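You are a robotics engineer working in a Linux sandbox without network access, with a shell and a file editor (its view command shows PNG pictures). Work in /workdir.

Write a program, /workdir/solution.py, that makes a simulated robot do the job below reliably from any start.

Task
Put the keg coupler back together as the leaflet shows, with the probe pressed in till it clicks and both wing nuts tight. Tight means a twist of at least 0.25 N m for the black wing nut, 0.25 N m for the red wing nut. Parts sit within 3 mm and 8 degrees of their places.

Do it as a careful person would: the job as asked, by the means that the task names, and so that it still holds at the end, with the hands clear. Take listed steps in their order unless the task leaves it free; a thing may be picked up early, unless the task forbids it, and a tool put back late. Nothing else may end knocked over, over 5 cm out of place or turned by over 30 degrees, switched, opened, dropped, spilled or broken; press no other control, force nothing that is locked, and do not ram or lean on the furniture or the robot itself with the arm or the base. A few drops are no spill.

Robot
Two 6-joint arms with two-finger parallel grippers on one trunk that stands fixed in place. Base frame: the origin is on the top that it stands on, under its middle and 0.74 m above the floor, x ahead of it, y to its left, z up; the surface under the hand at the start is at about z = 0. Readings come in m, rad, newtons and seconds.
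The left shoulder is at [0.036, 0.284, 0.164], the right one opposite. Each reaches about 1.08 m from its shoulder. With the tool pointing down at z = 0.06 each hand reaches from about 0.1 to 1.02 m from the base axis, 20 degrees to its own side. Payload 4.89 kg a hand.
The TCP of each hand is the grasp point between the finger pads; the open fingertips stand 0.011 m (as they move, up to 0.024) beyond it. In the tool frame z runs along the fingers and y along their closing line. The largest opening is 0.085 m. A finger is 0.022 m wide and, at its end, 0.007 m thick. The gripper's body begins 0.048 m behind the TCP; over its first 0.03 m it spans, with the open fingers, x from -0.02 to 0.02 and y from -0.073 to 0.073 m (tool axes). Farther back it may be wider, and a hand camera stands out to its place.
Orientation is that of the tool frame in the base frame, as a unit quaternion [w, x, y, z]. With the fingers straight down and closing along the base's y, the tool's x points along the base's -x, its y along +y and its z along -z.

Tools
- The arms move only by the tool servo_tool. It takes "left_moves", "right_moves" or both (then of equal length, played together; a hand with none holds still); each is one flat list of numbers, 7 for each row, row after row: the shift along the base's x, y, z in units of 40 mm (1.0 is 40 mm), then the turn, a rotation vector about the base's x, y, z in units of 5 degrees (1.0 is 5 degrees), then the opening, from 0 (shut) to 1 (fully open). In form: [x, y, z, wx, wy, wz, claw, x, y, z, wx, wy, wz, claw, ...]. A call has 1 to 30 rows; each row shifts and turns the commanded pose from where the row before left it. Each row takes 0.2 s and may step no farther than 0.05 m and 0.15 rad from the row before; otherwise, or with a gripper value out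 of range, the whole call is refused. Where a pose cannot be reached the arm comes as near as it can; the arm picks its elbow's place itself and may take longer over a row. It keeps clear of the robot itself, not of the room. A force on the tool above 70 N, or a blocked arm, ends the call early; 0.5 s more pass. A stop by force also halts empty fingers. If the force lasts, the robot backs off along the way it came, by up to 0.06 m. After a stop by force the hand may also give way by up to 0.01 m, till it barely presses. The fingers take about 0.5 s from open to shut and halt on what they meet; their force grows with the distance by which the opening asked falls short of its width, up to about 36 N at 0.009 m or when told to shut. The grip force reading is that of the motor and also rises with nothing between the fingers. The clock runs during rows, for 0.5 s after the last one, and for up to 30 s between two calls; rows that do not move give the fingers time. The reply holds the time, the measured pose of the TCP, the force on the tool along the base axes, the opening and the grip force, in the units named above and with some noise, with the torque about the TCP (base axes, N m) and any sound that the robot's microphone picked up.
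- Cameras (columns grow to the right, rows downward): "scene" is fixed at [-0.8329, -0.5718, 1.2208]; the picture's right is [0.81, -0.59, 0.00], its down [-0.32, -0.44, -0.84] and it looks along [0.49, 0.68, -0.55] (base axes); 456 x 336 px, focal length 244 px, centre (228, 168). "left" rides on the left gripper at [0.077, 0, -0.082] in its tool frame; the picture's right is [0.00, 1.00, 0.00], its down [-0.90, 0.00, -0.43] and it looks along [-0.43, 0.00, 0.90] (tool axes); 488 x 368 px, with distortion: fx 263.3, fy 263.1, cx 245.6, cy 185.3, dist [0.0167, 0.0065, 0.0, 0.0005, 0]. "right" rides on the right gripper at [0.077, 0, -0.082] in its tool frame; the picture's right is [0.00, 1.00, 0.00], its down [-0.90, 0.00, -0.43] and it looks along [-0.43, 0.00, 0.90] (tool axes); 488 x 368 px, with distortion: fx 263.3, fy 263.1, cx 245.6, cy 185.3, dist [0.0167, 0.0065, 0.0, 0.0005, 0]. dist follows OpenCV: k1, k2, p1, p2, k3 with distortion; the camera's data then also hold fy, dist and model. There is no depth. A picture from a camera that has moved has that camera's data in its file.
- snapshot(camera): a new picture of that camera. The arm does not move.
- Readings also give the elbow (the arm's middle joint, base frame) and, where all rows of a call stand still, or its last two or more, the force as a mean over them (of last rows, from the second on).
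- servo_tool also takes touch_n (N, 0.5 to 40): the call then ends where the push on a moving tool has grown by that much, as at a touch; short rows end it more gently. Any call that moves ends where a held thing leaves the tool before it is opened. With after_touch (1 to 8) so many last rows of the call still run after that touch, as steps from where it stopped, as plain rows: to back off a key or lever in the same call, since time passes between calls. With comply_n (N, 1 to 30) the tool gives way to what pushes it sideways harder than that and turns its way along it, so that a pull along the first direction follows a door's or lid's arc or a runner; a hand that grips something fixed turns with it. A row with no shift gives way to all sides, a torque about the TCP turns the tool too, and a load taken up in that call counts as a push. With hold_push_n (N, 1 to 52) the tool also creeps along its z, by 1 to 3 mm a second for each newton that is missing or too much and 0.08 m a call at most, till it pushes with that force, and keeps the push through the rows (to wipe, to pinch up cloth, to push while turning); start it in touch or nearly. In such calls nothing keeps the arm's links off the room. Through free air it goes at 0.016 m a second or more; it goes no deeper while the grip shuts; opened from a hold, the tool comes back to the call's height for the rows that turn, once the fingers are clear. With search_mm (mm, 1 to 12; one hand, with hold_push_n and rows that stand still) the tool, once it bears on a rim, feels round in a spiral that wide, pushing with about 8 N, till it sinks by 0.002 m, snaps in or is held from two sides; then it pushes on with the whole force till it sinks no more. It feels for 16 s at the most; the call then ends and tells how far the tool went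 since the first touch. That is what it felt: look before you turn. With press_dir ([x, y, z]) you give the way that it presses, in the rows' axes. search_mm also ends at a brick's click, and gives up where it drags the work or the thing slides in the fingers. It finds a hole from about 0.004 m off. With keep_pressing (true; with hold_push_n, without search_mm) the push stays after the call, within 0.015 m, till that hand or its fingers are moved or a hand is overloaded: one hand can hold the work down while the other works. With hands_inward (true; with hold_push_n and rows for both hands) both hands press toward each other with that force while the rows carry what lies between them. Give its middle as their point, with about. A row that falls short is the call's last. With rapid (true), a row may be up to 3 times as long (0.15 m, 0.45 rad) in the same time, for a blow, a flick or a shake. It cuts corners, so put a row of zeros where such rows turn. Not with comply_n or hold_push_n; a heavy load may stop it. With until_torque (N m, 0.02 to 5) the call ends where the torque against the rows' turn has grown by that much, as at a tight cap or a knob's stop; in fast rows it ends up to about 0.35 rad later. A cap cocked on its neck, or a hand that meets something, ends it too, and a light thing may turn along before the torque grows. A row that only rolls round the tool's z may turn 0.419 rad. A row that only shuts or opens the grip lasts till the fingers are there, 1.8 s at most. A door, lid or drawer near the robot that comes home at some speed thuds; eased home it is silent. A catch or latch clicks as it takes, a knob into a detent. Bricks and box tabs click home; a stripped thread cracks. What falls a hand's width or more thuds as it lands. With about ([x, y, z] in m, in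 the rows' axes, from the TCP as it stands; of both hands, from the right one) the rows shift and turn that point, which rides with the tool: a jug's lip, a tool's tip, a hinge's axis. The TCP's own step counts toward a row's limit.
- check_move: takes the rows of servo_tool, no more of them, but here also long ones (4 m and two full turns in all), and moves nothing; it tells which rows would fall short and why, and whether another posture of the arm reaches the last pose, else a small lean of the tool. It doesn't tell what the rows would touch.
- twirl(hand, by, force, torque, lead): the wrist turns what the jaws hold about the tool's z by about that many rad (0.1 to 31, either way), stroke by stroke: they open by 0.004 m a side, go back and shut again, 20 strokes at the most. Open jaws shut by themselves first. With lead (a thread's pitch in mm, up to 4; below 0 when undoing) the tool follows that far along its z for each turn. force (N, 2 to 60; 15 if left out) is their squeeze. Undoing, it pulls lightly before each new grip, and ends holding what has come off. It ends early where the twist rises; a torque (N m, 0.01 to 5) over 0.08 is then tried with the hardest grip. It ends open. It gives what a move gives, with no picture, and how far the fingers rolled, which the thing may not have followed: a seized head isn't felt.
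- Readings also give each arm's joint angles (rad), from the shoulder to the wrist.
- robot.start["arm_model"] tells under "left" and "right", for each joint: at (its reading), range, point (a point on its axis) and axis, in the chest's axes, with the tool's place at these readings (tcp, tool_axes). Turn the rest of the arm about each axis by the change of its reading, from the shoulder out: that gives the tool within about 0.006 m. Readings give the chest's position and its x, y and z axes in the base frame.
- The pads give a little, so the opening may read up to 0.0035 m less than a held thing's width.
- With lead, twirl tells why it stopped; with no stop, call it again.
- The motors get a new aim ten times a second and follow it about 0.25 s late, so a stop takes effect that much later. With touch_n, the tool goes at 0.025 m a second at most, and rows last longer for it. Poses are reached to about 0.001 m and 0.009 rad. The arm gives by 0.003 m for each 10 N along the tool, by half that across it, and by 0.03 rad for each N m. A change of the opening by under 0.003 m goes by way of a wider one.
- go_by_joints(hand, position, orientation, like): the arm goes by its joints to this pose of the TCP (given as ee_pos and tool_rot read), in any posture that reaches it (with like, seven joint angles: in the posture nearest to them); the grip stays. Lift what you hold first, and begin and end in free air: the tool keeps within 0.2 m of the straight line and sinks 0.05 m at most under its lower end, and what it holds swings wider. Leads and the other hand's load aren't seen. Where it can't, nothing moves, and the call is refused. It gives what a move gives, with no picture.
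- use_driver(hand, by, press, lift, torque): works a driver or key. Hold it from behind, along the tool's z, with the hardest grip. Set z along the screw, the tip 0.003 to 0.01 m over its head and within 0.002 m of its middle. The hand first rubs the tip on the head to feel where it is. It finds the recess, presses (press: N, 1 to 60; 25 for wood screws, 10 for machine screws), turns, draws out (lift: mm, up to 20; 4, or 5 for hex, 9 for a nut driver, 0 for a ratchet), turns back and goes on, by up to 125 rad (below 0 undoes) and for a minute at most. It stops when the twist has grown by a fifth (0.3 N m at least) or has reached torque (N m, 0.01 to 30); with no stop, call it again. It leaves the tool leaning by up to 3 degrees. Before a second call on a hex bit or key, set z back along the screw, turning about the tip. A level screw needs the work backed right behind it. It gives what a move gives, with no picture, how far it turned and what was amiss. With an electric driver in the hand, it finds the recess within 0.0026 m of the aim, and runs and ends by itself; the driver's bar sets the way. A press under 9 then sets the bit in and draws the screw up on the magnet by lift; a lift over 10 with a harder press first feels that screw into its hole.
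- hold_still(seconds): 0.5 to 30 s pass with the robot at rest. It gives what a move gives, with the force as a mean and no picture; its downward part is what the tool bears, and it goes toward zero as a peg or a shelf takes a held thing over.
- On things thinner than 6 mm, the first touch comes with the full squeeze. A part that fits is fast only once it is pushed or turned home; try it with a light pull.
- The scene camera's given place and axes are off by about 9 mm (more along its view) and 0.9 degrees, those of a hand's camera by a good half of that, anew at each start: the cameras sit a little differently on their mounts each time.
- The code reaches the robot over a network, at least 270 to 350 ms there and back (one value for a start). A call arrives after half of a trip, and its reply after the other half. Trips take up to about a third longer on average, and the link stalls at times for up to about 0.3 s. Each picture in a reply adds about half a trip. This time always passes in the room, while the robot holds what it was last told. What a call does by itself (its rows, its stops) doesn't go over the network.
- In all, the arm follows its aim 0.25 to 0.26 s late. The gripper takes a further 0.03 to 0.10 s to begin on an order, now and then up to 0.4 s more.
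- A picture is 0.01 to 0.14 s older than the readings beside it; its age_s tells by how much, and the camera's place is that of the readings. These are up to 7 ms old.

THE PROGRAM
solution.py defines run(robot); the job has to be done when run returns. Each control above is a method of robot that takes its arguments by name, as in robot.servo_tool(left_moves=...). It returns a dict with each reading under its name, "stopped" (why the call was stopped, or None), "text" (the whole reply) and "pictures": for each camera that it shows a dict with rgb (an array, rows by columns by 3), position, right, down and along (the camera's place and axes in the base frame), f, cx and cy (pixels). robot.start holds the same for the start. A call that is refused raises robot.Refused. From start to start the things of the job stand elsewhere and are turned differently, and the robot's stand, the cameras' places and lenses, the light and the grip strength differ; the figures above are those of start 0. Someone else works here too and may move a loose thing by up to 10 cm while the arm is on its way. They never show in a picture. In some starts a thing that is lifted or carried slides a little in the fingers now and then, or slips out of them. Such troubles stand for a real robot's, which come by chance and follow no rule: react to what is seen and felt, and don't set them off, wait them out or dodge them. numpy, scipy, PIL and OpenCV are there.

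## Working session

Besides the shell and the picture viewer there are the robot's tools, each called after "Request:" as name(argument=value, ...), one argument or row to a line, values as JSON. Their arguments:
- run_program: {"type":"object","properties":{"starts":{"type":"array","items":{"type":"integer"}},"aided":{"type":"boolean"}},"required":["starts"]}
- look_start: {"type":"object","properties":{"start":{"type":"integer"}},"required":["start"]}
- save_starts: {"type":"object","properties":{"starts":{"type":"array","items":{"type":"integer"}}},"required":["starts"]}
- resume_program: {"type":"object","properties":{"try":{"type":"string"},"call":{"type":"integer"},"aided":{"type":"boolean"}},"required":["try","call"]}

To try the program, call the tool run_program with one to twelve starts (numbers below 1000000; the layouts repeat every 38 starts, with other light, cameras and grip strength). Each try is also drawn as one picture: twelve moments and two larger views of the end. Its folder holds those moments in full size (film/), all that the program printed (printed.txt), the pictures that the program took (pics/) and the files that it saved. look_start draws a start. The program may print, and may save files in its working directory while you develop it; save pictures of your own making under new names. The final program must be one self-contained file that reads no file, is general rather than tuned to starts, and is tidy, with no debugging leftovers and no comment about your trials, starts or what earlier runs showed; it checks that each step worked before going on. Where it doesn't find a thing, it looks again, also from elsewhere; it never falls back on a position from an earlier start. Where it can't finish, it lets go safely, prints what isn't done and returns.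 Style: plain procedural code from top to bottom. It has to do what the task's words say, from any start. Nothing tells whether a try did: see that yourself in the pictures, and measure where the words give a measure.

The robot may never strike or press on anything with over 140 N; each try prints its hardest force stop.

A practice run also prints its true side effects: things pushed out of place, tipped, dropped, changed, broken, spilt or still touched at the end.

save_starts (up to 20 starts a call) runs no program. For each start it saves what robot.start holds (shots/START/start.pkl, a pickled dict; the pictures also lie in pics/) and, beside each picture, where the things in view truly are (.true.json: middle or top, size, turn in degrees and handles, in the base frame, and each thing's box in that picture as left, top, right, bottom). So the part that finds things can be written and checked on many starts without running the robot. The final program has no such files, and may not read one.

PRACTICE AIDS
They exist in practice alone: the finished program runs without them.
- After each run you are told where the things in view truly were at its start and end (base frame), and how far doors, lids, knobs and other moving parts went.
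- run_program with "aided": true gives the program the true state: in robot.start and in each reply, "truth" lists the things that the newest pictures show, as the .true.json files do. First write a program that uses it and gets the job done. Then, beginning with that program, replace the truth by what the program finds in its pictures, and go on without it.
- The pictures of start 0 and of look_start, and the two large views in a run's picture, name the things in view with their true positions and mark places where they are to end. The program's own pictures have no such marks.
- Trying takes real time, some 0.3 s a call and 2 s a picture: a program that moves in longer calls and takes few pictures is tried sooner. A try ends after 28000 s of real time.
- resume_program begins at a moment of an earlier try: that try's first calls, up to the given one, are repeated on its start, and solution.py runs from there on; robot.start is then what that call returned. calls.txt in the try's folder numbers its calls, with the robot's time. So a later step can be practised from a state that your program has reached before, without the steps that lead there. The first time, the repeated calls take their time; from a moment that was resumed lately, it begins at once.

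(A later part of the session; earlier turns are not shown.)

```bash
cd /workdir; R=$(ls -d runs/*_start7 | tail -1); echo $R; sed -e "s/('ball retainer[^)]*), //; s/('coupler probe[^)]*), //; s/('brass tail[^)]*), //" $R/printed.txt | cut -c1-300 | head -40
```

```text
runs/013_start7
push 218.1 [315.   39.2 151.4] F [-1.8, 1.6, 3.6] T [0.14, 0.05, 0.03] w 0.0343 32.7 []
n0 [('black wing nut', [0.315, 0.039, 0.135], 1, -180.0)]
turn 220.9 [315.1  39.2 151. ] F [-1.6, 3.9, 3.3] T [0.18, 0.15, 0.02] w 0.0343 32.8 []
-89.8
n1 [('black wing nut', [0.315, 0.039, 0.134], 1, 91.0)]
regrip 228.7 [315.5  39.6 149.8] F [-0.9, -0.2, 0.4] T [0.0, 0.02, 0.0] w 0.0339 34.1 []
turn 232.4 [314.7  39.5 148.6] F [-2.2, 3.0, 3.9] T [0.08, 0.13, -0.02] w 0.0339 34.9 []
-90.3
n2 [('black wing nut', [0.315, 0.04, 0.133], 0, -90.0)]
regrip 240.3 [315.7  39.  147.2] F [-0.5, -0.3, -0.1] T [0.03, 0.0, 0.01] w 0.0339 34.0 []
turn 244.0 [315.4  39.8 146.4] F [-4.6, 6.3, 3.8] T [0.08, 0.27, 0.0] w 0.0339 34.8 []
-89.6
n3 [('black wing nut', [0.315, 0.039, 0.132], 1, 90.0)]
regrip 251.9 [316.1  39.  144.8] F [-2.1, 2.3, 0.7] T [0.12, 0.1, 0.0] w 0.0338 34.2 []
turn 255.6 [315.6  39.3 143.7] F [-3.7, 1.2, 4.0] T [0.09, 0.31, 0.02] w 0.0338 34.3 []
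-89.6
n4 [('black wing nut', [0.315, 0.039, 0.131], 1, -88.0)]
regrip 263.4 [315.7  39.2 142.4] F [-3.2, 0.7, 2.3] T [0.02, 0.13, 0.01] w 0.0343 34.9 []
turn 267.0 [315.5  39.2 141.5] F [-3.2, 2.8, 6.5] T [0.17, 0.22, 0.01] w 0.0343 34.6 []
-90.0
n5 [('black wing nut', [0.315, 0.039, 0.13], 1, 93.0)]
regrip 274.8 [315.7  38.5 140.2] F [-0.2, 0.4, 0.2] T [0.0, 0.01, -0.02] w 0.0342 34.0 []
turn 278.4 [315.4  40.1 139.5] F [-2.8, 5.9, 4.6] T [0.21, 0.16, 0.02] w 0.0342 33.9 []
-90.4
n6 [('black wing nut', [0.315, 0.039, 0.13], 1, -86.0)]
regrip 286.3 [315.7  38.2 139.2] F [-3.5, -1.5, 3.0] T [-0.12, 0.15, 0.02] w 0.0338 34.6 []
turn 289.2 [316.5  38.5 138.6] F [1.7, -1.2, 0.1] T [0.01, -0.03, -0.03] w 0.0329 32.7 ['stopped in row 10 (left hand): the torque grew by the amount asked; the commanded pose is now the measured one']
-41.1
nend [('black wing nut', [0.315, 0.04, 0.129], 0, 158.0)]
```

```bash
cd /workdir; ls; ls dev runs; wc -l dev/*.py
```

```text
dev
pics
runs
shots
solution.py
start0
v
dev:
ba.py
base.py
cal7.pkl
cal7b.pkl
cam.py
crop.py
e1.py
e2.py
e3.py
e4.py
e5.py
e6.py
e7.py
he7l.npy
he7r.npy
m.py
mont.py
ortho.py
stfit.py
t1.py
t2.py
t3.py

runs:
002_start1
003_start0
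004_start0
004_start1
004_start10
004_start11
004_start2
004_start3
004_start4
004_start5
004_start6
004_start7
004_start8
004_start9
005_start12
005_start13
005_start14
005_start15
005_start16
005_start17
005_start18
005_start19
006_start7
007_start7
008_start7
009_start7
010_start7
011_start7
012_start7
013_start7
   39 dev/ba.py
   64 dev/base.py
   13 dev/cam.py
   16 dev/crop.py
   19 dev/e1.py
   18 dev/e2.py
   25 dev/e3.py
   28 dev/e4.py
   25 dev/e5.py
   21 dev/e6.py
   17 dev/e7.py
   39 dev/m.py
   16 dev/mont.py
   15 dev/ortho.py
   82 dev/stfit.py
   10 dev/t1.py
   12 dev/t2.py
    9 dev/t3.py
  468 total
```

```bash
cd /workdir; cat dev/base.py dev/m.py dev/e7.py dev/cam.py dev/stfit.py dev/mont.py dev/crop.py
```

```text
import numpy as np, cv2, pickle, json
from scipy.spatial.transform import Rotation as Rot

DOWN = np.array([[-1., 0, 0], [0, 1, 0], [0, 0, -1]])
S = {}

def rz(a): return Rot.from_rotvec([0, 0, a]).as_matrix()
def ry(a): return Rot.from_rotvec([0, a, 0]).as_matrix()
def rx(a): return Rot.from_rotvec([a, 0, 0]).as_matrix()
def qmat(q): return Rot.from_quat([q[1], q[2], q[3], q[0]]).as_matrix()
def pose(h):
    r = S['r']
    return np.array(r[h + '_ee_pos']), qmat(r[h + '_tool_rot'])
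def init(robot):
    S['robot'] = robot; S['r'] = robot.start; S['n'] = 0; S['aim'] = {h: pose(h) for h in ('left', 'right')}
    S['claw'] = {h: min(1.0, robot.start[h + '_width'] / 0.085) for h in ('left', 'right')}
def resync(h): S['aim'][h] = pose(h)
def move(h, p, R=None, claw=None, step=0.045, astep=0.14, **kw):
    p0, R0 = S['aim'][h]
    if R is None: R = R0
    if claw is not None: S['claw'][h] = claw
    d = np.array(p) - p0
    w = Rot.from_matrix(R @ R0.T).as_rotvec()
    n = int(max(1, np.ceil(np.linalg.norm(d) / step), np.ceil(np.linalg.norm(w) / astep)))
    row = list(d / n / 0.04) + list(np.degrees(w) / n / 5) + [S['claw'][h]]
    sh = [1.0] * n if kw else [0.33, 0.67] + [1.0] * max(0, n - 2) + [0.6, 0.3, 0.1]
    sh = np.array(sh) * n / sum(sh)
    rows = [[x * k for x in row[:6]] + row[6:] for k in sh] + [[0] * 6 + [S['claw'][h]]] * 2
    for k in range(0, len(rows), 30):
        S['r'] = S['robot'].servo_tool(**{h + '_moves': [float(x) for r in rows[k:k + 30] for x in r]}, **kw)
        if S['r']['stopped']: break
    q, Q = pose(h)
    if S['r']['stopped'] and kw.get('touch_n'):
        u = d / np.linalg.norm(d); S['aim'][h] = (p0 + u * (u @ (q - p0)), R)
    elif S['r']['stopped'] or np.linalg.norm(q - p) > 0.004 or 'hold_push_n' in kw:
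        resync(h)
    elif np.linalg.norm(S['r'][h + '_wrist_force']) < 2.5:
        S['aim'][h] = (p + 0.25 * (q - p), R)
    else:
        S['aim'][h] = (np.array(p), R)
    return S['r']
def snap(h, name):
    r = S['robot'].snapshot(camera=h)
    p = r['pictures'][h]
    d = dict(p); d['truth'] = r.get('truth'); d['tcp'] = S['r'].get(h + '_ee_pos'); d['rot'] = S['r'].get(h + '_tool_rot')
    pickle.dump(d, open(name + '.pkl', 'wb'))
    cv2.imwrite(name + '.png', p['rgb'][:, :, ::-1])
    return r
def cam_to(h, cpos, R):
    return move(h, np.array(cpos) - R @ np.array([0.077, 0, -0.082]), R)
CAM = np.array([0.077, 0, -0.082]); ALONG = np.array([-0.43, 0, 0.9029])
def tool(yaw, pitch=0): return rz(np.radians(yaw)) @ ry(np.radians(pitch)) @ DOWN
def view(h, P, yaw, off, d, name, via=None):
    R = tool(yaw, 25.4 - off)
    c = np.array(P) - d * (R @ ALONG)
    p = c - R @ CAM
    if via is not None:
        p0, R0 = pose(h)
        if p0[2] < via: move(h, [p0[0], p0[1], via])
        move(h, [p[0], p[1], max(via, p[2])], R)
    move(h, p, R)
    e = np.linalg.norm(pose(h)[0] - p)
    if e > 0.005: print(name, 'short by', e, S['r']['text'][-300:])
    return snap(h, name)
def tip(w): return 0.011 + np.sqrt(.0575**2 - (.037 - (.0854 - w) / 2)**2) - .044
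def brief(tag, h):
    r = S['r']
    extra = [l.replace('the force on the tool changed by as much as was asked; the commanded pose now lies on the row\'s line, as far along as the tool got', 'touch') for l in r['text'].split('\n') if not l.startswith(('left', 'right', 'chest', 'clock', 'stops so'))]
    print(tag, r['clock'], np.round(np.array(r[h + '_ee_pos']) * 1000, 1), 'F', r[h + '_wrist_force'], 'T', r[h + '_ft_torque'], 'w', r[h + '_width'], r[h + '_grip_force'], extra)
def claw(h, w, n=4):
    S['claw'][h] = w / 0.085
    S['r'] = S['robot'].servo_tool(**{h + '_moves': [0, 0, 0, 0, 0, 0, S['claw'][h]] * n})
ST = {'left': np.array([.3151, .0389]), 'right': np.array([.3165, .0401])}
OFF = {'left': np.array([.0002, -.001]), 'right': np.array([.0014, .0002])}
def up(h, z=0.26):
    p, _ = pose(h); move(h, [p[0], p[1], z])
def park(h):
    up(h); move(h, [0.33, 0.42 if h == 'left' else -0.42, 0.3], DOWN)
def truth(h, name, near):
    r = snap(h, 'tmp')
    c = [t for t in r['truth'] if name in t['name']]
    return min(c, key=lambda t: np.hypot(*(np.array(t['centre'][:2]) - near)))
def pick(h, name, near, yaw, w, ztip, opening):
    up(h); move(h, [near[0], near[1], 0.26], tool(yaw), claw=opening / .085); move(h, [near[0], near[1], ztip + 0.08])
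    for i in range(3):
        t = truth(h, name, near); moved = np.hypot(*(np.array(t['centre'][:2]) - near)); near = np.array(t['centre'][:2]); xy = near + OFF[h]
        if moved > 0.005: print('moved', t); up(h); move(h, [*xy, 0.26])
        move(h, [*xy, ztip + 0.07])
        if moved < 0.005 and i: break
    move(h, [*xy, ztip + tip(w)], step=0.015); brief(name + ' down', h)
    snap(h, name + '_pre')
    claw(h, w + 0.003, 2); claw(h, w - 0.003, 3); claw(h, 0.0 if w > 0.015 else w - 0.009, 2); brief(name + ' shut', h)
    up(h); brief(name + ' up', h); snap(h, name + '_held')
def watch(h, port, z):
    o = 'left' if h == 'right' else 'right'
    view(o, [ST[o][0], ST[o][1] + port, z], -70 if o == 'left' else 70, 75, 0.21, 'w')
    return o
def truthline(o, name):
    r = snap(o, name); print(name, [(t['name'], t['centre'], t['tilt'], t['yaw']) for t in r['truth'] if t['centre'][2] > 0.05 and t['name'] not in ('leaflet',)])
def put(h, name, port, yaw, w, ztip, drop=0.012, force=3):
    xy = ST[h] + [0, port]
    move(h, [*xy, 0.26], tool(yaw)); move(h, [*xy, ztip + tip(w) + drop]); S['r'] = S['robot'].hold_still(seconds=0.5); brief(name + ' over', h)
    move(h, [*xy, ztip + tip(w) - 0.003], step=0.002, touch_n=force); brief(name + ' touch', h)
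def yaw(h):
    R = pose(h)[1]; return round(np.degrees(np.arctan2(-R[1, 0], -R[0, 0])), 1)
def roll(h, deg, c, dz=0, step=20, **kw):
    n = int(np.ceil(abs(deg) / step))
    S['r'] = S['robot'].servo_tool(**{h + '_moves': [0, 0, dz / n / 40, 0, 0, deg / n / 5, c] * n + [0, 0, 0, 0, 0, 0, c] * 2}, **kw)
def run(robot):
    r = robot.hold_still(seconds=0.5); robot.start.update(r)
    init(robot); h = 'left'; S['claw'][h] = 0
    S['r'] = robot.servo_tool(left_moves=[0, 0, 0, 0, 0, 0, 0] * 8, hold_push_n=5); brief('push', h); truthline('right', 'n0')
    y0 = yaw(h)
    roll(h, -90, 0, hold_push_n=5, until_torque=0.4); brief('turn', h); print(yaw(h))
    for i in range(10):
        claw(h, 0.07, 3); truthline('right', 'n%d' % (i + 1))
        roll(h, 90 - yaw(h), 0.07 / .085); claw(h, 0, 4); brief('regrip', h)
        roll(h, -180, 0, step=15, hold_push_n=5, until_torque=0.4); brief('turn', h); print(yaw(h))
        if S['r']['stopped']: break
    truthline('right', 'nend')
import numpy as np, cv2, pickle
def load(f): return pickle.load(open(f,'rb'))
def KD(p): return np.array([[p['f'],0,p['cx']],[0,p.get('fy',p['f']),p['cy']],[0,0,1]]), np.array(p.get('dist',np.zeros(5)),float)
def axes(p): return np.array([p['right'],p['down'],p['along']]).T
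def ray(p,uv):
    K,D=KD(p); n=cv2.undistortPoints(np.array(uv,float).reshape(-1,1,2),K,D).reshape(-1,2)
    d=np.c_[n,np.ones(len(n))]@axes(p).T
    return d
def onz(p,uv,z):
    d=ray(p,uv); c=np.array(p['position']); return c+d*((z-c[2])/d[:,2])[:,None]
def proj(p,X):
    K,D=KD(p); Xc=(np.array(X,float).reshape(-1,3)-p['position'])@axes(p)
    return cv2.projectPoints(Xc,np.zeros(3),np.zeros(3),K,D)[0].reshape(-1,2)
import sys; sys.path.insert(0,'dev')
from ortho import *
def project(p,X):
    Xc=(X-p['position'])@axes(p); n=Xc[...,:2]/Xc[...,2:]; r2=(n**2).sum(-1); k=p['dist']
    a,b=n[...,0],n[...,1]; s=1+k[0]*r2+k[1]*r2*r2
    return np.stack([p['f']*(a*s+2*k[2]*a*b+k[3]*(r2+2*a*a))+p['cx'],p['fy']*(b*s+k[2]*(r2+2*b*b)+2*k[3]*a*b)+p['cy']],-1)
def circle(x,y,z,r,n=20):
    a=np.arange(n)*2*np.pi/n; P=np.c_[x+r*np.cos(a),y+r*np.sin(a),z+0*a]; return P,np.c_[-np.sin(a),np.cos(a),0*a]
def rect(x0,x1,y0,y1,z,nx,ny):
    P=[];T=[]
    for y in (y0,y1):
        for t in (np.arange(nx)+1)/(nx+1): P.append([x0+t*(x1-x0),y,z]); T.append([1,0,0])
    for x in (x0,x1):
        for t in (np.arange(ny)+1)/(ny+1): P.append([x,y0+t*(y1-y0),z]); T.append([0,1,0])
    return np.array(P),np.array(T,float)
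D0=dict(px=49.5,py0=-69,py1=99,pz=5,lx0=-37.5,lx1=-22.5,ly0=55,ly1=88,lz=5.2,gx=0,gy=72,gz=82,gR=11.5,gr=6,bz=92,br=11.5,bR=20,
  ax=22,ay0=152,ay1=265,az=20,h1=186,r1=3.7,h2=232,r2=5.5,cx=22,cy0=-146,cy1=-355,h3=-181,r3=10.4,h4=-230,r4=3.7,h5=-275,r5=7,h6=-320,r6=3.7,bx=0)
def model(d):
    d={k:v/1000 for k,v in d.items()}; C={}
    C['plate']=rect(-d['px'],d['px'],d['py0'],d['py1'],d['pz'],16,26)
    C['label']=rect(d['lx0'],d['lx1'],d['ly0'],d['ly1'],d['lz'],6,14)
    C['gR']=circle(d['gx'],d['gy'],d['gz'],d['gR']); C['gr']=circle(d['gx'],d['gy'],d['gz'],d['gr'])
    C['br']=circle(0,0,d['bz'],d['br'])
    C['A']=rect(d['bx']-d['ax'],d['bx']+d['ax'],d['ay0'],d['ay1'],d['az'],10,20); C['C']=rect(d['bx']-d['cx'],d['bx']+d['cx'],d['cy0'],d['cy1'],d['az'],10,36)
    for i in range(1,7): C['h%d'%i]=circle(d['bx'],d['h%d'%i],d['az'],d['r%d'%i],16)
    return np.vstack([c[0] for c in C.values()]),np.vstack([c[1] for c in C.values()]),np.concatenate([[k]*len(c[0]) for k,c in C.items()])
def sdf(X):
    x,y,z=X[...,0],X[...,1],X[...,2]; r=np.hypot(x,y)
    box=lambda a,b,c,d,e,f:np.maximum.reduce([a-x,x-b,c-y,y-d,e-z,z-f])
    return np.minimum.reduce([np.maximum(r-.021,z-.090),np.maximum(r-.033,z-.03),np.maximum(np.hypot(x,y-.072)-.014,abs(z-.057)-.024),box(-.007,.007,0,.07,.04,.055),
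      box(.0135,.02,-.036,.017,.08,.102),box(-.02,-.0135,-.036,.017,.08,.102),np.maximum(box(-.012,.012,-.122,-.03,0,.1),abs(z-.09-(y+.04)*.44)-.01)])
def find_edges(img,uv,n,reach):
    s=np.arange(-reach-1,reach+1.01,0.5); t=np.c_[-n[:,1],n[:,0]]
    pr=0
    for o in (-.7,0,.7):
        xy=((uv+o*t)[:,None]+s[None,:,None]*n[:,None]).astype('f'); pr=pr+cv2.remap(img,xy[...,0],xy[...,1],cv2.INTER_CUBIC)/3
    g=np.linalg.norm(pr[:,2:]-pr[:,:-2],axis=2); s=s[1:-1]
    pk=(g[:,1:-1]>=g[:,2:])&(g[:,1:-1]>=g[:,:-2]); sc=g[:,1:-1]*pk*np.exp(-.5*(s[1:-1]/reach)**2); k=sc.argmax(1)+1; i=np.arange(len(k))
    a,b,c=g[i,k-1],g[i,k],g[i,k+1]
    return s[k]+.5*np.clip(.5*(a-c)/np.minimum(a-2*b+c,-1e-6),-.5,.5), sc.max(1)
def place(P,st): return P@Rot.from_rotvec([0,0,st[3]]).as_matrix().T+st[:3]
def fit(views,hes,st,D,free,reaches=(6,4,3,2,1.5,1.5),lock=False,verbose=True):
    # views: list of (pic, hand index)
    x=np.r_[np.concatenate(hes),st,[D[k] for k in free]]; nh=6*len(hes)
    def unpack(x):
        d=dict(D); d.update(zip(free,x[nh+4:])); return d
    for reach in reaches:
        P,T,names=model(unpack(x)); W=place(P,x[nh:nh+4]); W2=place(P+1e-4*T,x[nh:nh+4]); obs=[]
        for p,h in views:
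            q=corr(p,x[6*h:6*h+6]); uv=project(q,W); t=project(q,W2)-uv; t/=np.linalg.norm(t,axis=1)[:,None]; n=np.c_[-t[:,1],t[:,0]]
            dep=(W-q['position'])@q['along']; H,Wd=p['rgb'].shape[:2]
            ok=(dep>.03)&(uv[:,0]>8)&(uv[:,0]<Wd-8)&(uv[:,1]>8)&(uv[:,1]<H-8)&~((uv[:,1]>235)&(abs(uv[:,0]-258)>90))
            c=(q['position']-x[nh:nh+3]); dd=c-P; dd/=np.linalg.norm(dd,axis=1)[:,None]
            ok&=sdf(P[:,None]+np.arange(.004,.16,.003)[None,:,None]*dd[:,None]).min(1)>0.0005
            ok&=dd[:,2]>0.45
            idx=np.where(ok)[0]
            if len(idx)==0: continue
            o,s=find_edges(p['rgb'].astype('f'),uv[idx],n[idx],reach); g=s>5
            obs.append((p,h,idx[g],(uv[idx]+o[:,None]*n[idx])[g],n[idx][g]))
        def res(x):
            W=place(model(unpack(x))[0],x[nh:nh+4])
            return np.concatenate([((project(corr(p,x[6*h:6*h+6]),W[i])-e)*n).sum(1) for p,h,i,e,n in obs]+[(x[nh+4:]-[D[k] for k in free])*.05,[(x[nh+2])*(1e4 if 'az' in free else 3e3)],x[:nh]*np.tile([60]*3+[40]*3,len(hes)),(x[nh:nh+4]-st)*(100 if not lock else 1e5)])
        x=least_squares(res,x,loss='cauchy',f_scale=reach/5,x_scale=np.r_[([.001]*3+[.005]*3)*len(hes),[.001]*3,.005,np.ones(len(free))],max_nfev=8).x
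    r=res(x); nm=np.concatenate([names[o[2]] for o in obs]); r=r[:len(nm)]
    if verbose:
        for h in range(len(hes)): print('he',(x[6*h:6*h+3]*1000).round(2),np.degrees(x[6*h+3:6*h+6]).round(3))
        print('st',(x[nh:nh+3]*1000).round(2),np.degrees(x[nh+3]).round(3),{k:round(float(v),2) for k,v in unpack(x).items() if k in free})
        print({k:(int((nm==k).sum()),round(float(np.median(abs(r[nm==k]))),2)) for k in map(str,np.unique(nm))})
        k=0; out=[]
        for o in obs: out.append(round(float(np.median(abs(r[k:k+len(o[2])]))),2)); k+=len(o[2])
        print(out)
    return [x[6*h:6*h+6] for h in range(len(hes))],x[nh:nh+4],unpack(x)
if __name__=='__main__':
    R='runs/006_start7/'
    xl=np.array([3,-.4,9.4,0,0,0])/1000+np.radians([0,0,0,.8,.5,.2])
    VL=[(load(f),0) for f in sorted(glob.glob(R+'c??.pkl'))+glob.glob('runs/004_start7/ov[01].pkl')]
    VR=[(load(f),1) for f in sorted(glob.glob(R+'probe*.pkl')+glob.glob(R+'red*.pkl')+glob.glob(R+'block*.pkl')+[R+'ret.pkl']+glob.glob('runs/004_start7/ov[23].pkl'))]
    hes,st,D=fit(VL,[xl],np.array([.3155,.039,0,0]),D0,list(D0))
    h2,st2,_=fit([(p,0) for p,_ in VR[:2]],[np.zeros(6)],st,D,[],reaches=(12,10,8,6,4,3),lock=True)
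    h2,st2,_=fit([(p,0) for p,_ in VR],h2,st,D,[],reaches=(12,10,8,6,4,3),lock=True)
    hes,st,D=fit(VL+VR,hes+h2,st,D,list(D0))
    pickle.dump((hes,st,D),open('dev/cal7.pkl','wb'))
import sys, cv2, numpy as np
# usage: mont.py out cols scale rot files...
out, cols, sc, rot = sys.argv[1], int(sys.argv[2]), float(sys.argv[3]), int(sys.argv[4])
ims = []
for f in sys.argv[5:]:
    im = cv2.imread(f)
    if rot: im = im[::-1, ::-1]
    im = cv2.resize(im, None, fx=sc, fy=sc, interpolation=cv2.INTER_CUBIC if sc > 1 else cv2.INTER_AREA)
    cv2.putText(im, '/'.join(f.split('/')[-2:])[-34:], (3, 12), 0, 0.4, (0, 255, 255), 1)
    ims.append(im)
H = max(i.shape[0] for i in ims); W = max(i.shape[1] for i in ims)
rows = (len(ims) + cols - 1) // cols
M = np.zeros((rows * H, cols * W, 3), np.uint8)
for k, im in enumerate(ims):
    M[k // cols * H:k // cols * H + im.shape[0], k % cols * W:k % cols * W + im.shape[1]] = im
cv2.imwrite(out, M)
import sys, cv2, numpy as np
# usage: crop.py out cols scale halfsize files[@u,v]...
out, cols, sc, hs = sys.argv[1], int(sys.argv[2]), float(sys.argv[3]), int(sys.argv[4])
ims = []
for f in sys.argv[5:]:
    u, v = 245, 185
    if '@' in f: f, c = f.split('@'); u, v = map(int, c.split(','))
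    im = cv2.imread(f); im = cv2.copyMakeBorder(im, hs, hs, hs, hs, 0)[v:v + 2 * hs, u:u + 2 * hs][::-1, ::-1]
    im = cv2.resize(im, None, fx=sc, fy=sc, interpolation=cv2.INTER_CUBIC)
    cv2.putText(im, '/'.join(f.split('/')[-2:])[-34:], (3, 12), 0, 0.4, (0, 255, 255), 1)
    ims.append(im)
H, W = ims[0].shape[:2]
rows = (len(ims) + cols - 1) // cols
M = np.zeros((rows * H, cols * W, 3), np.uint8)
for k, im in enumerate(ims): M[k // cols * H:k // cols * H + H, k % cols * W:k % cols * W + W] = im
cv2.imwrite(out, M)
```

View /workdir/start0/pics/000_scene.png

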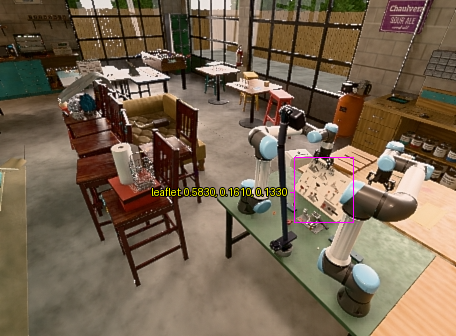

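```bash
cd /workdir; python3 dev/mont.py v/a.png 4 0.9 1 runs/004_start0/ov?.png runs/004_start6/ov?.png runs/004_start8/ov?.png; ls runs/004_start0 runs/006_start7 runs/009_start7 runs/013_start7; ls shots; cat dev/ba.py dev/ortho.py
```

```text
runs/004_start0:
calls.txt
film
film.png
ov0.pkl
ov0.png
ov1.pkl
ov1.png
ov2.pkl
ov2.png
ov3.pkl
ov3.png
pics
printed.txt
solution.py
things.json

runs/006_start7:
black-60_0.pkl
black-60_0.png
black-60_30.pkl
black-60_30.png
black-60_60.pkl
black-60_60.png
block0.pkl
block0.png
block1.pkl
block1.png
c00.pkl
c00.png
c01.pkl
c01.png
c02.pkl
c02.png
c03.pkl
c03.png
c04.pkl
c04.png
c05.pkl
c05.png
c06.pkl
c06.png
c07.pkl
c07.png
c08.pkl
c08.png
c09.pkl
c09.png
c10.pkl
c10.png
c11.pkl
c11.png
c12.pkl
c12.png
c13.pkl
c13.png
c14.pkl
c14.png
c15.pkl
c15.png
calls.txt
film
film.png
pics
printed.txt
probe0_0.pkl
probe0_0.png
probe0_30.pkl
probe0_30.png
probe0_62.pkl
probe0_62.png
probe148_0.pkl
probe148_0.png
probe148_30.pkl
probe148_30.png
probe148_62.pkl
probe148_62.png
probe58_0.pkl
probe58_0.png
probe58_30.pkl
probe58_30.png
probe58_62.pkl
probe58_62.png
red40_0.pkl
red40_0.png
red40_30.pkl
red40_30.png
red40_62.pkl
red40_62.png
red90_0.pkl
red90_0.png
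red90_30.pkl
red90_30.png
red90_62.pkl
red90_62.png
ret.pkl
ret.png
solution.py
valve-120_0.pkl
valve-120_0.png
valve-120_30.pkl
valve-120_30.png
valve-120_60.pkl
valve-120_60.png
valve-90_0.pkl
valve-90_0.png
valve-90_30.pkl
valve-90_30.png
valve-90_60.pkl
valve-90_60.png

runs/009_start7:
b0.pkl
b0.png
b1.pkl
b1.png
ball_held.pkl
ball_held.png
ball_pre.pkl
ball_pre.png
black_held.pkl
black_held.png
black_pre.pkl
black_pre.png
calls.txt
film
film.png
n0.pkl
n0.png
p0.pkl
p0.png
p1.pkl
p1.png
p2.pkl
p2.png
p3.pkl
p3.png
pics
printed.txt
probe_held.pkl
probe_held.png
probe_pre.pkl
probe_pre.png
r0.pkl
r0.png
r1.pkl
r1.png
retainer_held.pkl
retainer_held.png
retainer_pre.pkl
retainer_pre.png
solution.py
t0.pkl
t0.png
t1.pkl
t1.png
tailpiece_held.pkl
tailpiece_held.png
tailpiece_pre.pkl
tailpiece_pre.png
tmp.pkl
tmp.png
w.pkl
w.png

runs/013_start7:
calls.txt
film
film.png
n0.pkl
n0.png
n1.pkl
n1.png
n2.pkl
n2.png
n3.pkl
n3.png
n4.pkl
n4.png
n5.pkl
n5.png
n6.pkl
n6.png
nend.pkl
nend.png
pics
printed.txt
solution.py
0
1
10
11
12
13
14
15
16
17
18
19
2
3
4
5
6
7
8
9
import sys; sys.path.insert(0,'dev')
from cam import *
import glob, itertools
from scipy.spatial.transform import Rotation as Rot
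from scipy.optimize import least_squares
def corr(p,x):
    q=dict(p); A=axes(p); q['position']=np.array(p['position'])+A@x[:3]; A2=A@Rot.from_rotvec(x[3:6]).as_matrix()
    q['right'],q['down'],q['along']=A2.T
    if len(x)>6: q['f']=p['f']*(1+x[6]); q['fy']=p['fy']*(1+x[6]); q['cx']=p['cx']+x[7]; q['cy']=p['cy']+x[8]
    return q
def sift_ba(files, intr=False):
    P=[load(f) for f in files]; sift=cv2.SIFT_create(contrastThreshold=0.02)
    F=[]
    for p in P:
        g=cv2.cvtColor(p['rgb'],cv2.COLOR_RGB2GRAY); m=np.full(g.shape,255,np.uint8); m[245:,:160]=0; m[245:,350:]=0
        k,d=sift.detectAndCompute(g,m); F.append((np.array([a.pt for a in k])-0.25,d))
    M=[]
    for i,j in itertools.combinations(range(len(P)),2):
        ms=cv2.BFMatcher().knnMatch(F[i][1],F[j][1],k=2)
        g=[(a.queryIdx,a.trainIdx) for a,b in ms if a.distance<0.7*b.distance]
        if len(g)>5: g=np.array(g); M.append((i,j,F[i][0][g[:,0]],F[j][0][g[:,1]]))
    def res(x):
        Q=[corr(p,x) for p in P]; r=[]
        for i,j,a,b in M:
            da=ray(Q[i],a); db=ray(Q[j],b); t=Q[j]['position']-Q[i]['position']; t/=np.linalg.norm(t)
            na=np.cross(t,da); nb=np.cross(t,db)
            r.append(263*np.sum(na*db,1)/np.sqrt(np.sum(na*na,1)+np.sum(nb*nb,1)))
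        return np.concatenate(r)
    x=np.zeros(9 if intr else 6)
    for s in (4,1,0.3):
        x=least_squares(res,x,loss='cauchy',f_scale=s,x_scale=[.001]*3+[.005]*3+([.005,1,1] if intr else [])).x
    r=res(x); print(len(r),np.median(abs(r)),(x[:3]*1000).round(2),np.degrees(x[3:6]).round(3),x[6:])
    return x
if __name__=='__main__':
    fl=sorted(glob.glob('runs/006_start7/c??.pkl'))
    x=sift_ba(fl); np.save('dev/he7l.npy',x); sift_ba(fl,True); sift_ba(fl[::2]); sift_ba(fl[1::2])
    fr=glob.glob('runs/006_start7/probe*.pkl')+glob.glob('runs/006_start7/red*.pkl')+glob.glob('runs/006_start7/block*.pkl')+['runs/006_start7/ret.pkl']
    np.save('dev/he7r.npy',sift_ba(fr))
    p=load(fl[0]); print({k:v for k,v in p.items() if k not in('rgb','truth')})
import sys; sys.path.insert(0,'dev')
from ba import *
def plane_img(p,o,eu,ev,ur,vr,res):
    u=np.arange(ur[0],ur[1],res); v=np.arange(vr[0],vr[1],res); U,V=np.meshgrid(u,v)
    X=np.array(o)+U[...,None]*np.array(eu)+V[...,None]*np.array(ev)
    Xc=(X-p['position'])@axes(p); n=Xc[...,:2]/Xc[...,2:]; r2=(n**2).sum(-1); k=p['dist']
    a,b=n[...,0],n[...,1]; s=1+k[0]*r2+k[1]*r2*r2
    mx=p['f']*(a*s+2*k[2]*a*b+k[3]*(r2+2*a*a))+p['cx']; my=p['fy']*(b*s+k[2]*(r2+2*b*b)+2*k[3]*a*b)+p['cy']
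    return cv2.remap(p['rgb'],mx.astype('f'),my.astype('f'),cv2.INTER_CUBIC)[:,:,::-1].copy()
def grid(im,ur,vr,res,step=0.01):
    for u in np.arange(np.ceil(ur[0]/step)*step,ur[1],step):
        x=int(round((u-ur[0])/res)); im[:8,x]=(0,255,255); im[::6,x]=(0,255,255); cv2.putText(im,'%d'%round(u*1000),(x-8,20),0,0.33,(0,255,255),1)
    for v in np.arange(np.ceil(vr[0]/step)*step,vr[1],step):
        y=int(round((v-vr[0])/res)); im[y,::6]=(0,255,255); cv2.putText(im,'%d'%round(v*1000),(2,y),0,0.33,(0,255,255),1)
    return im
```

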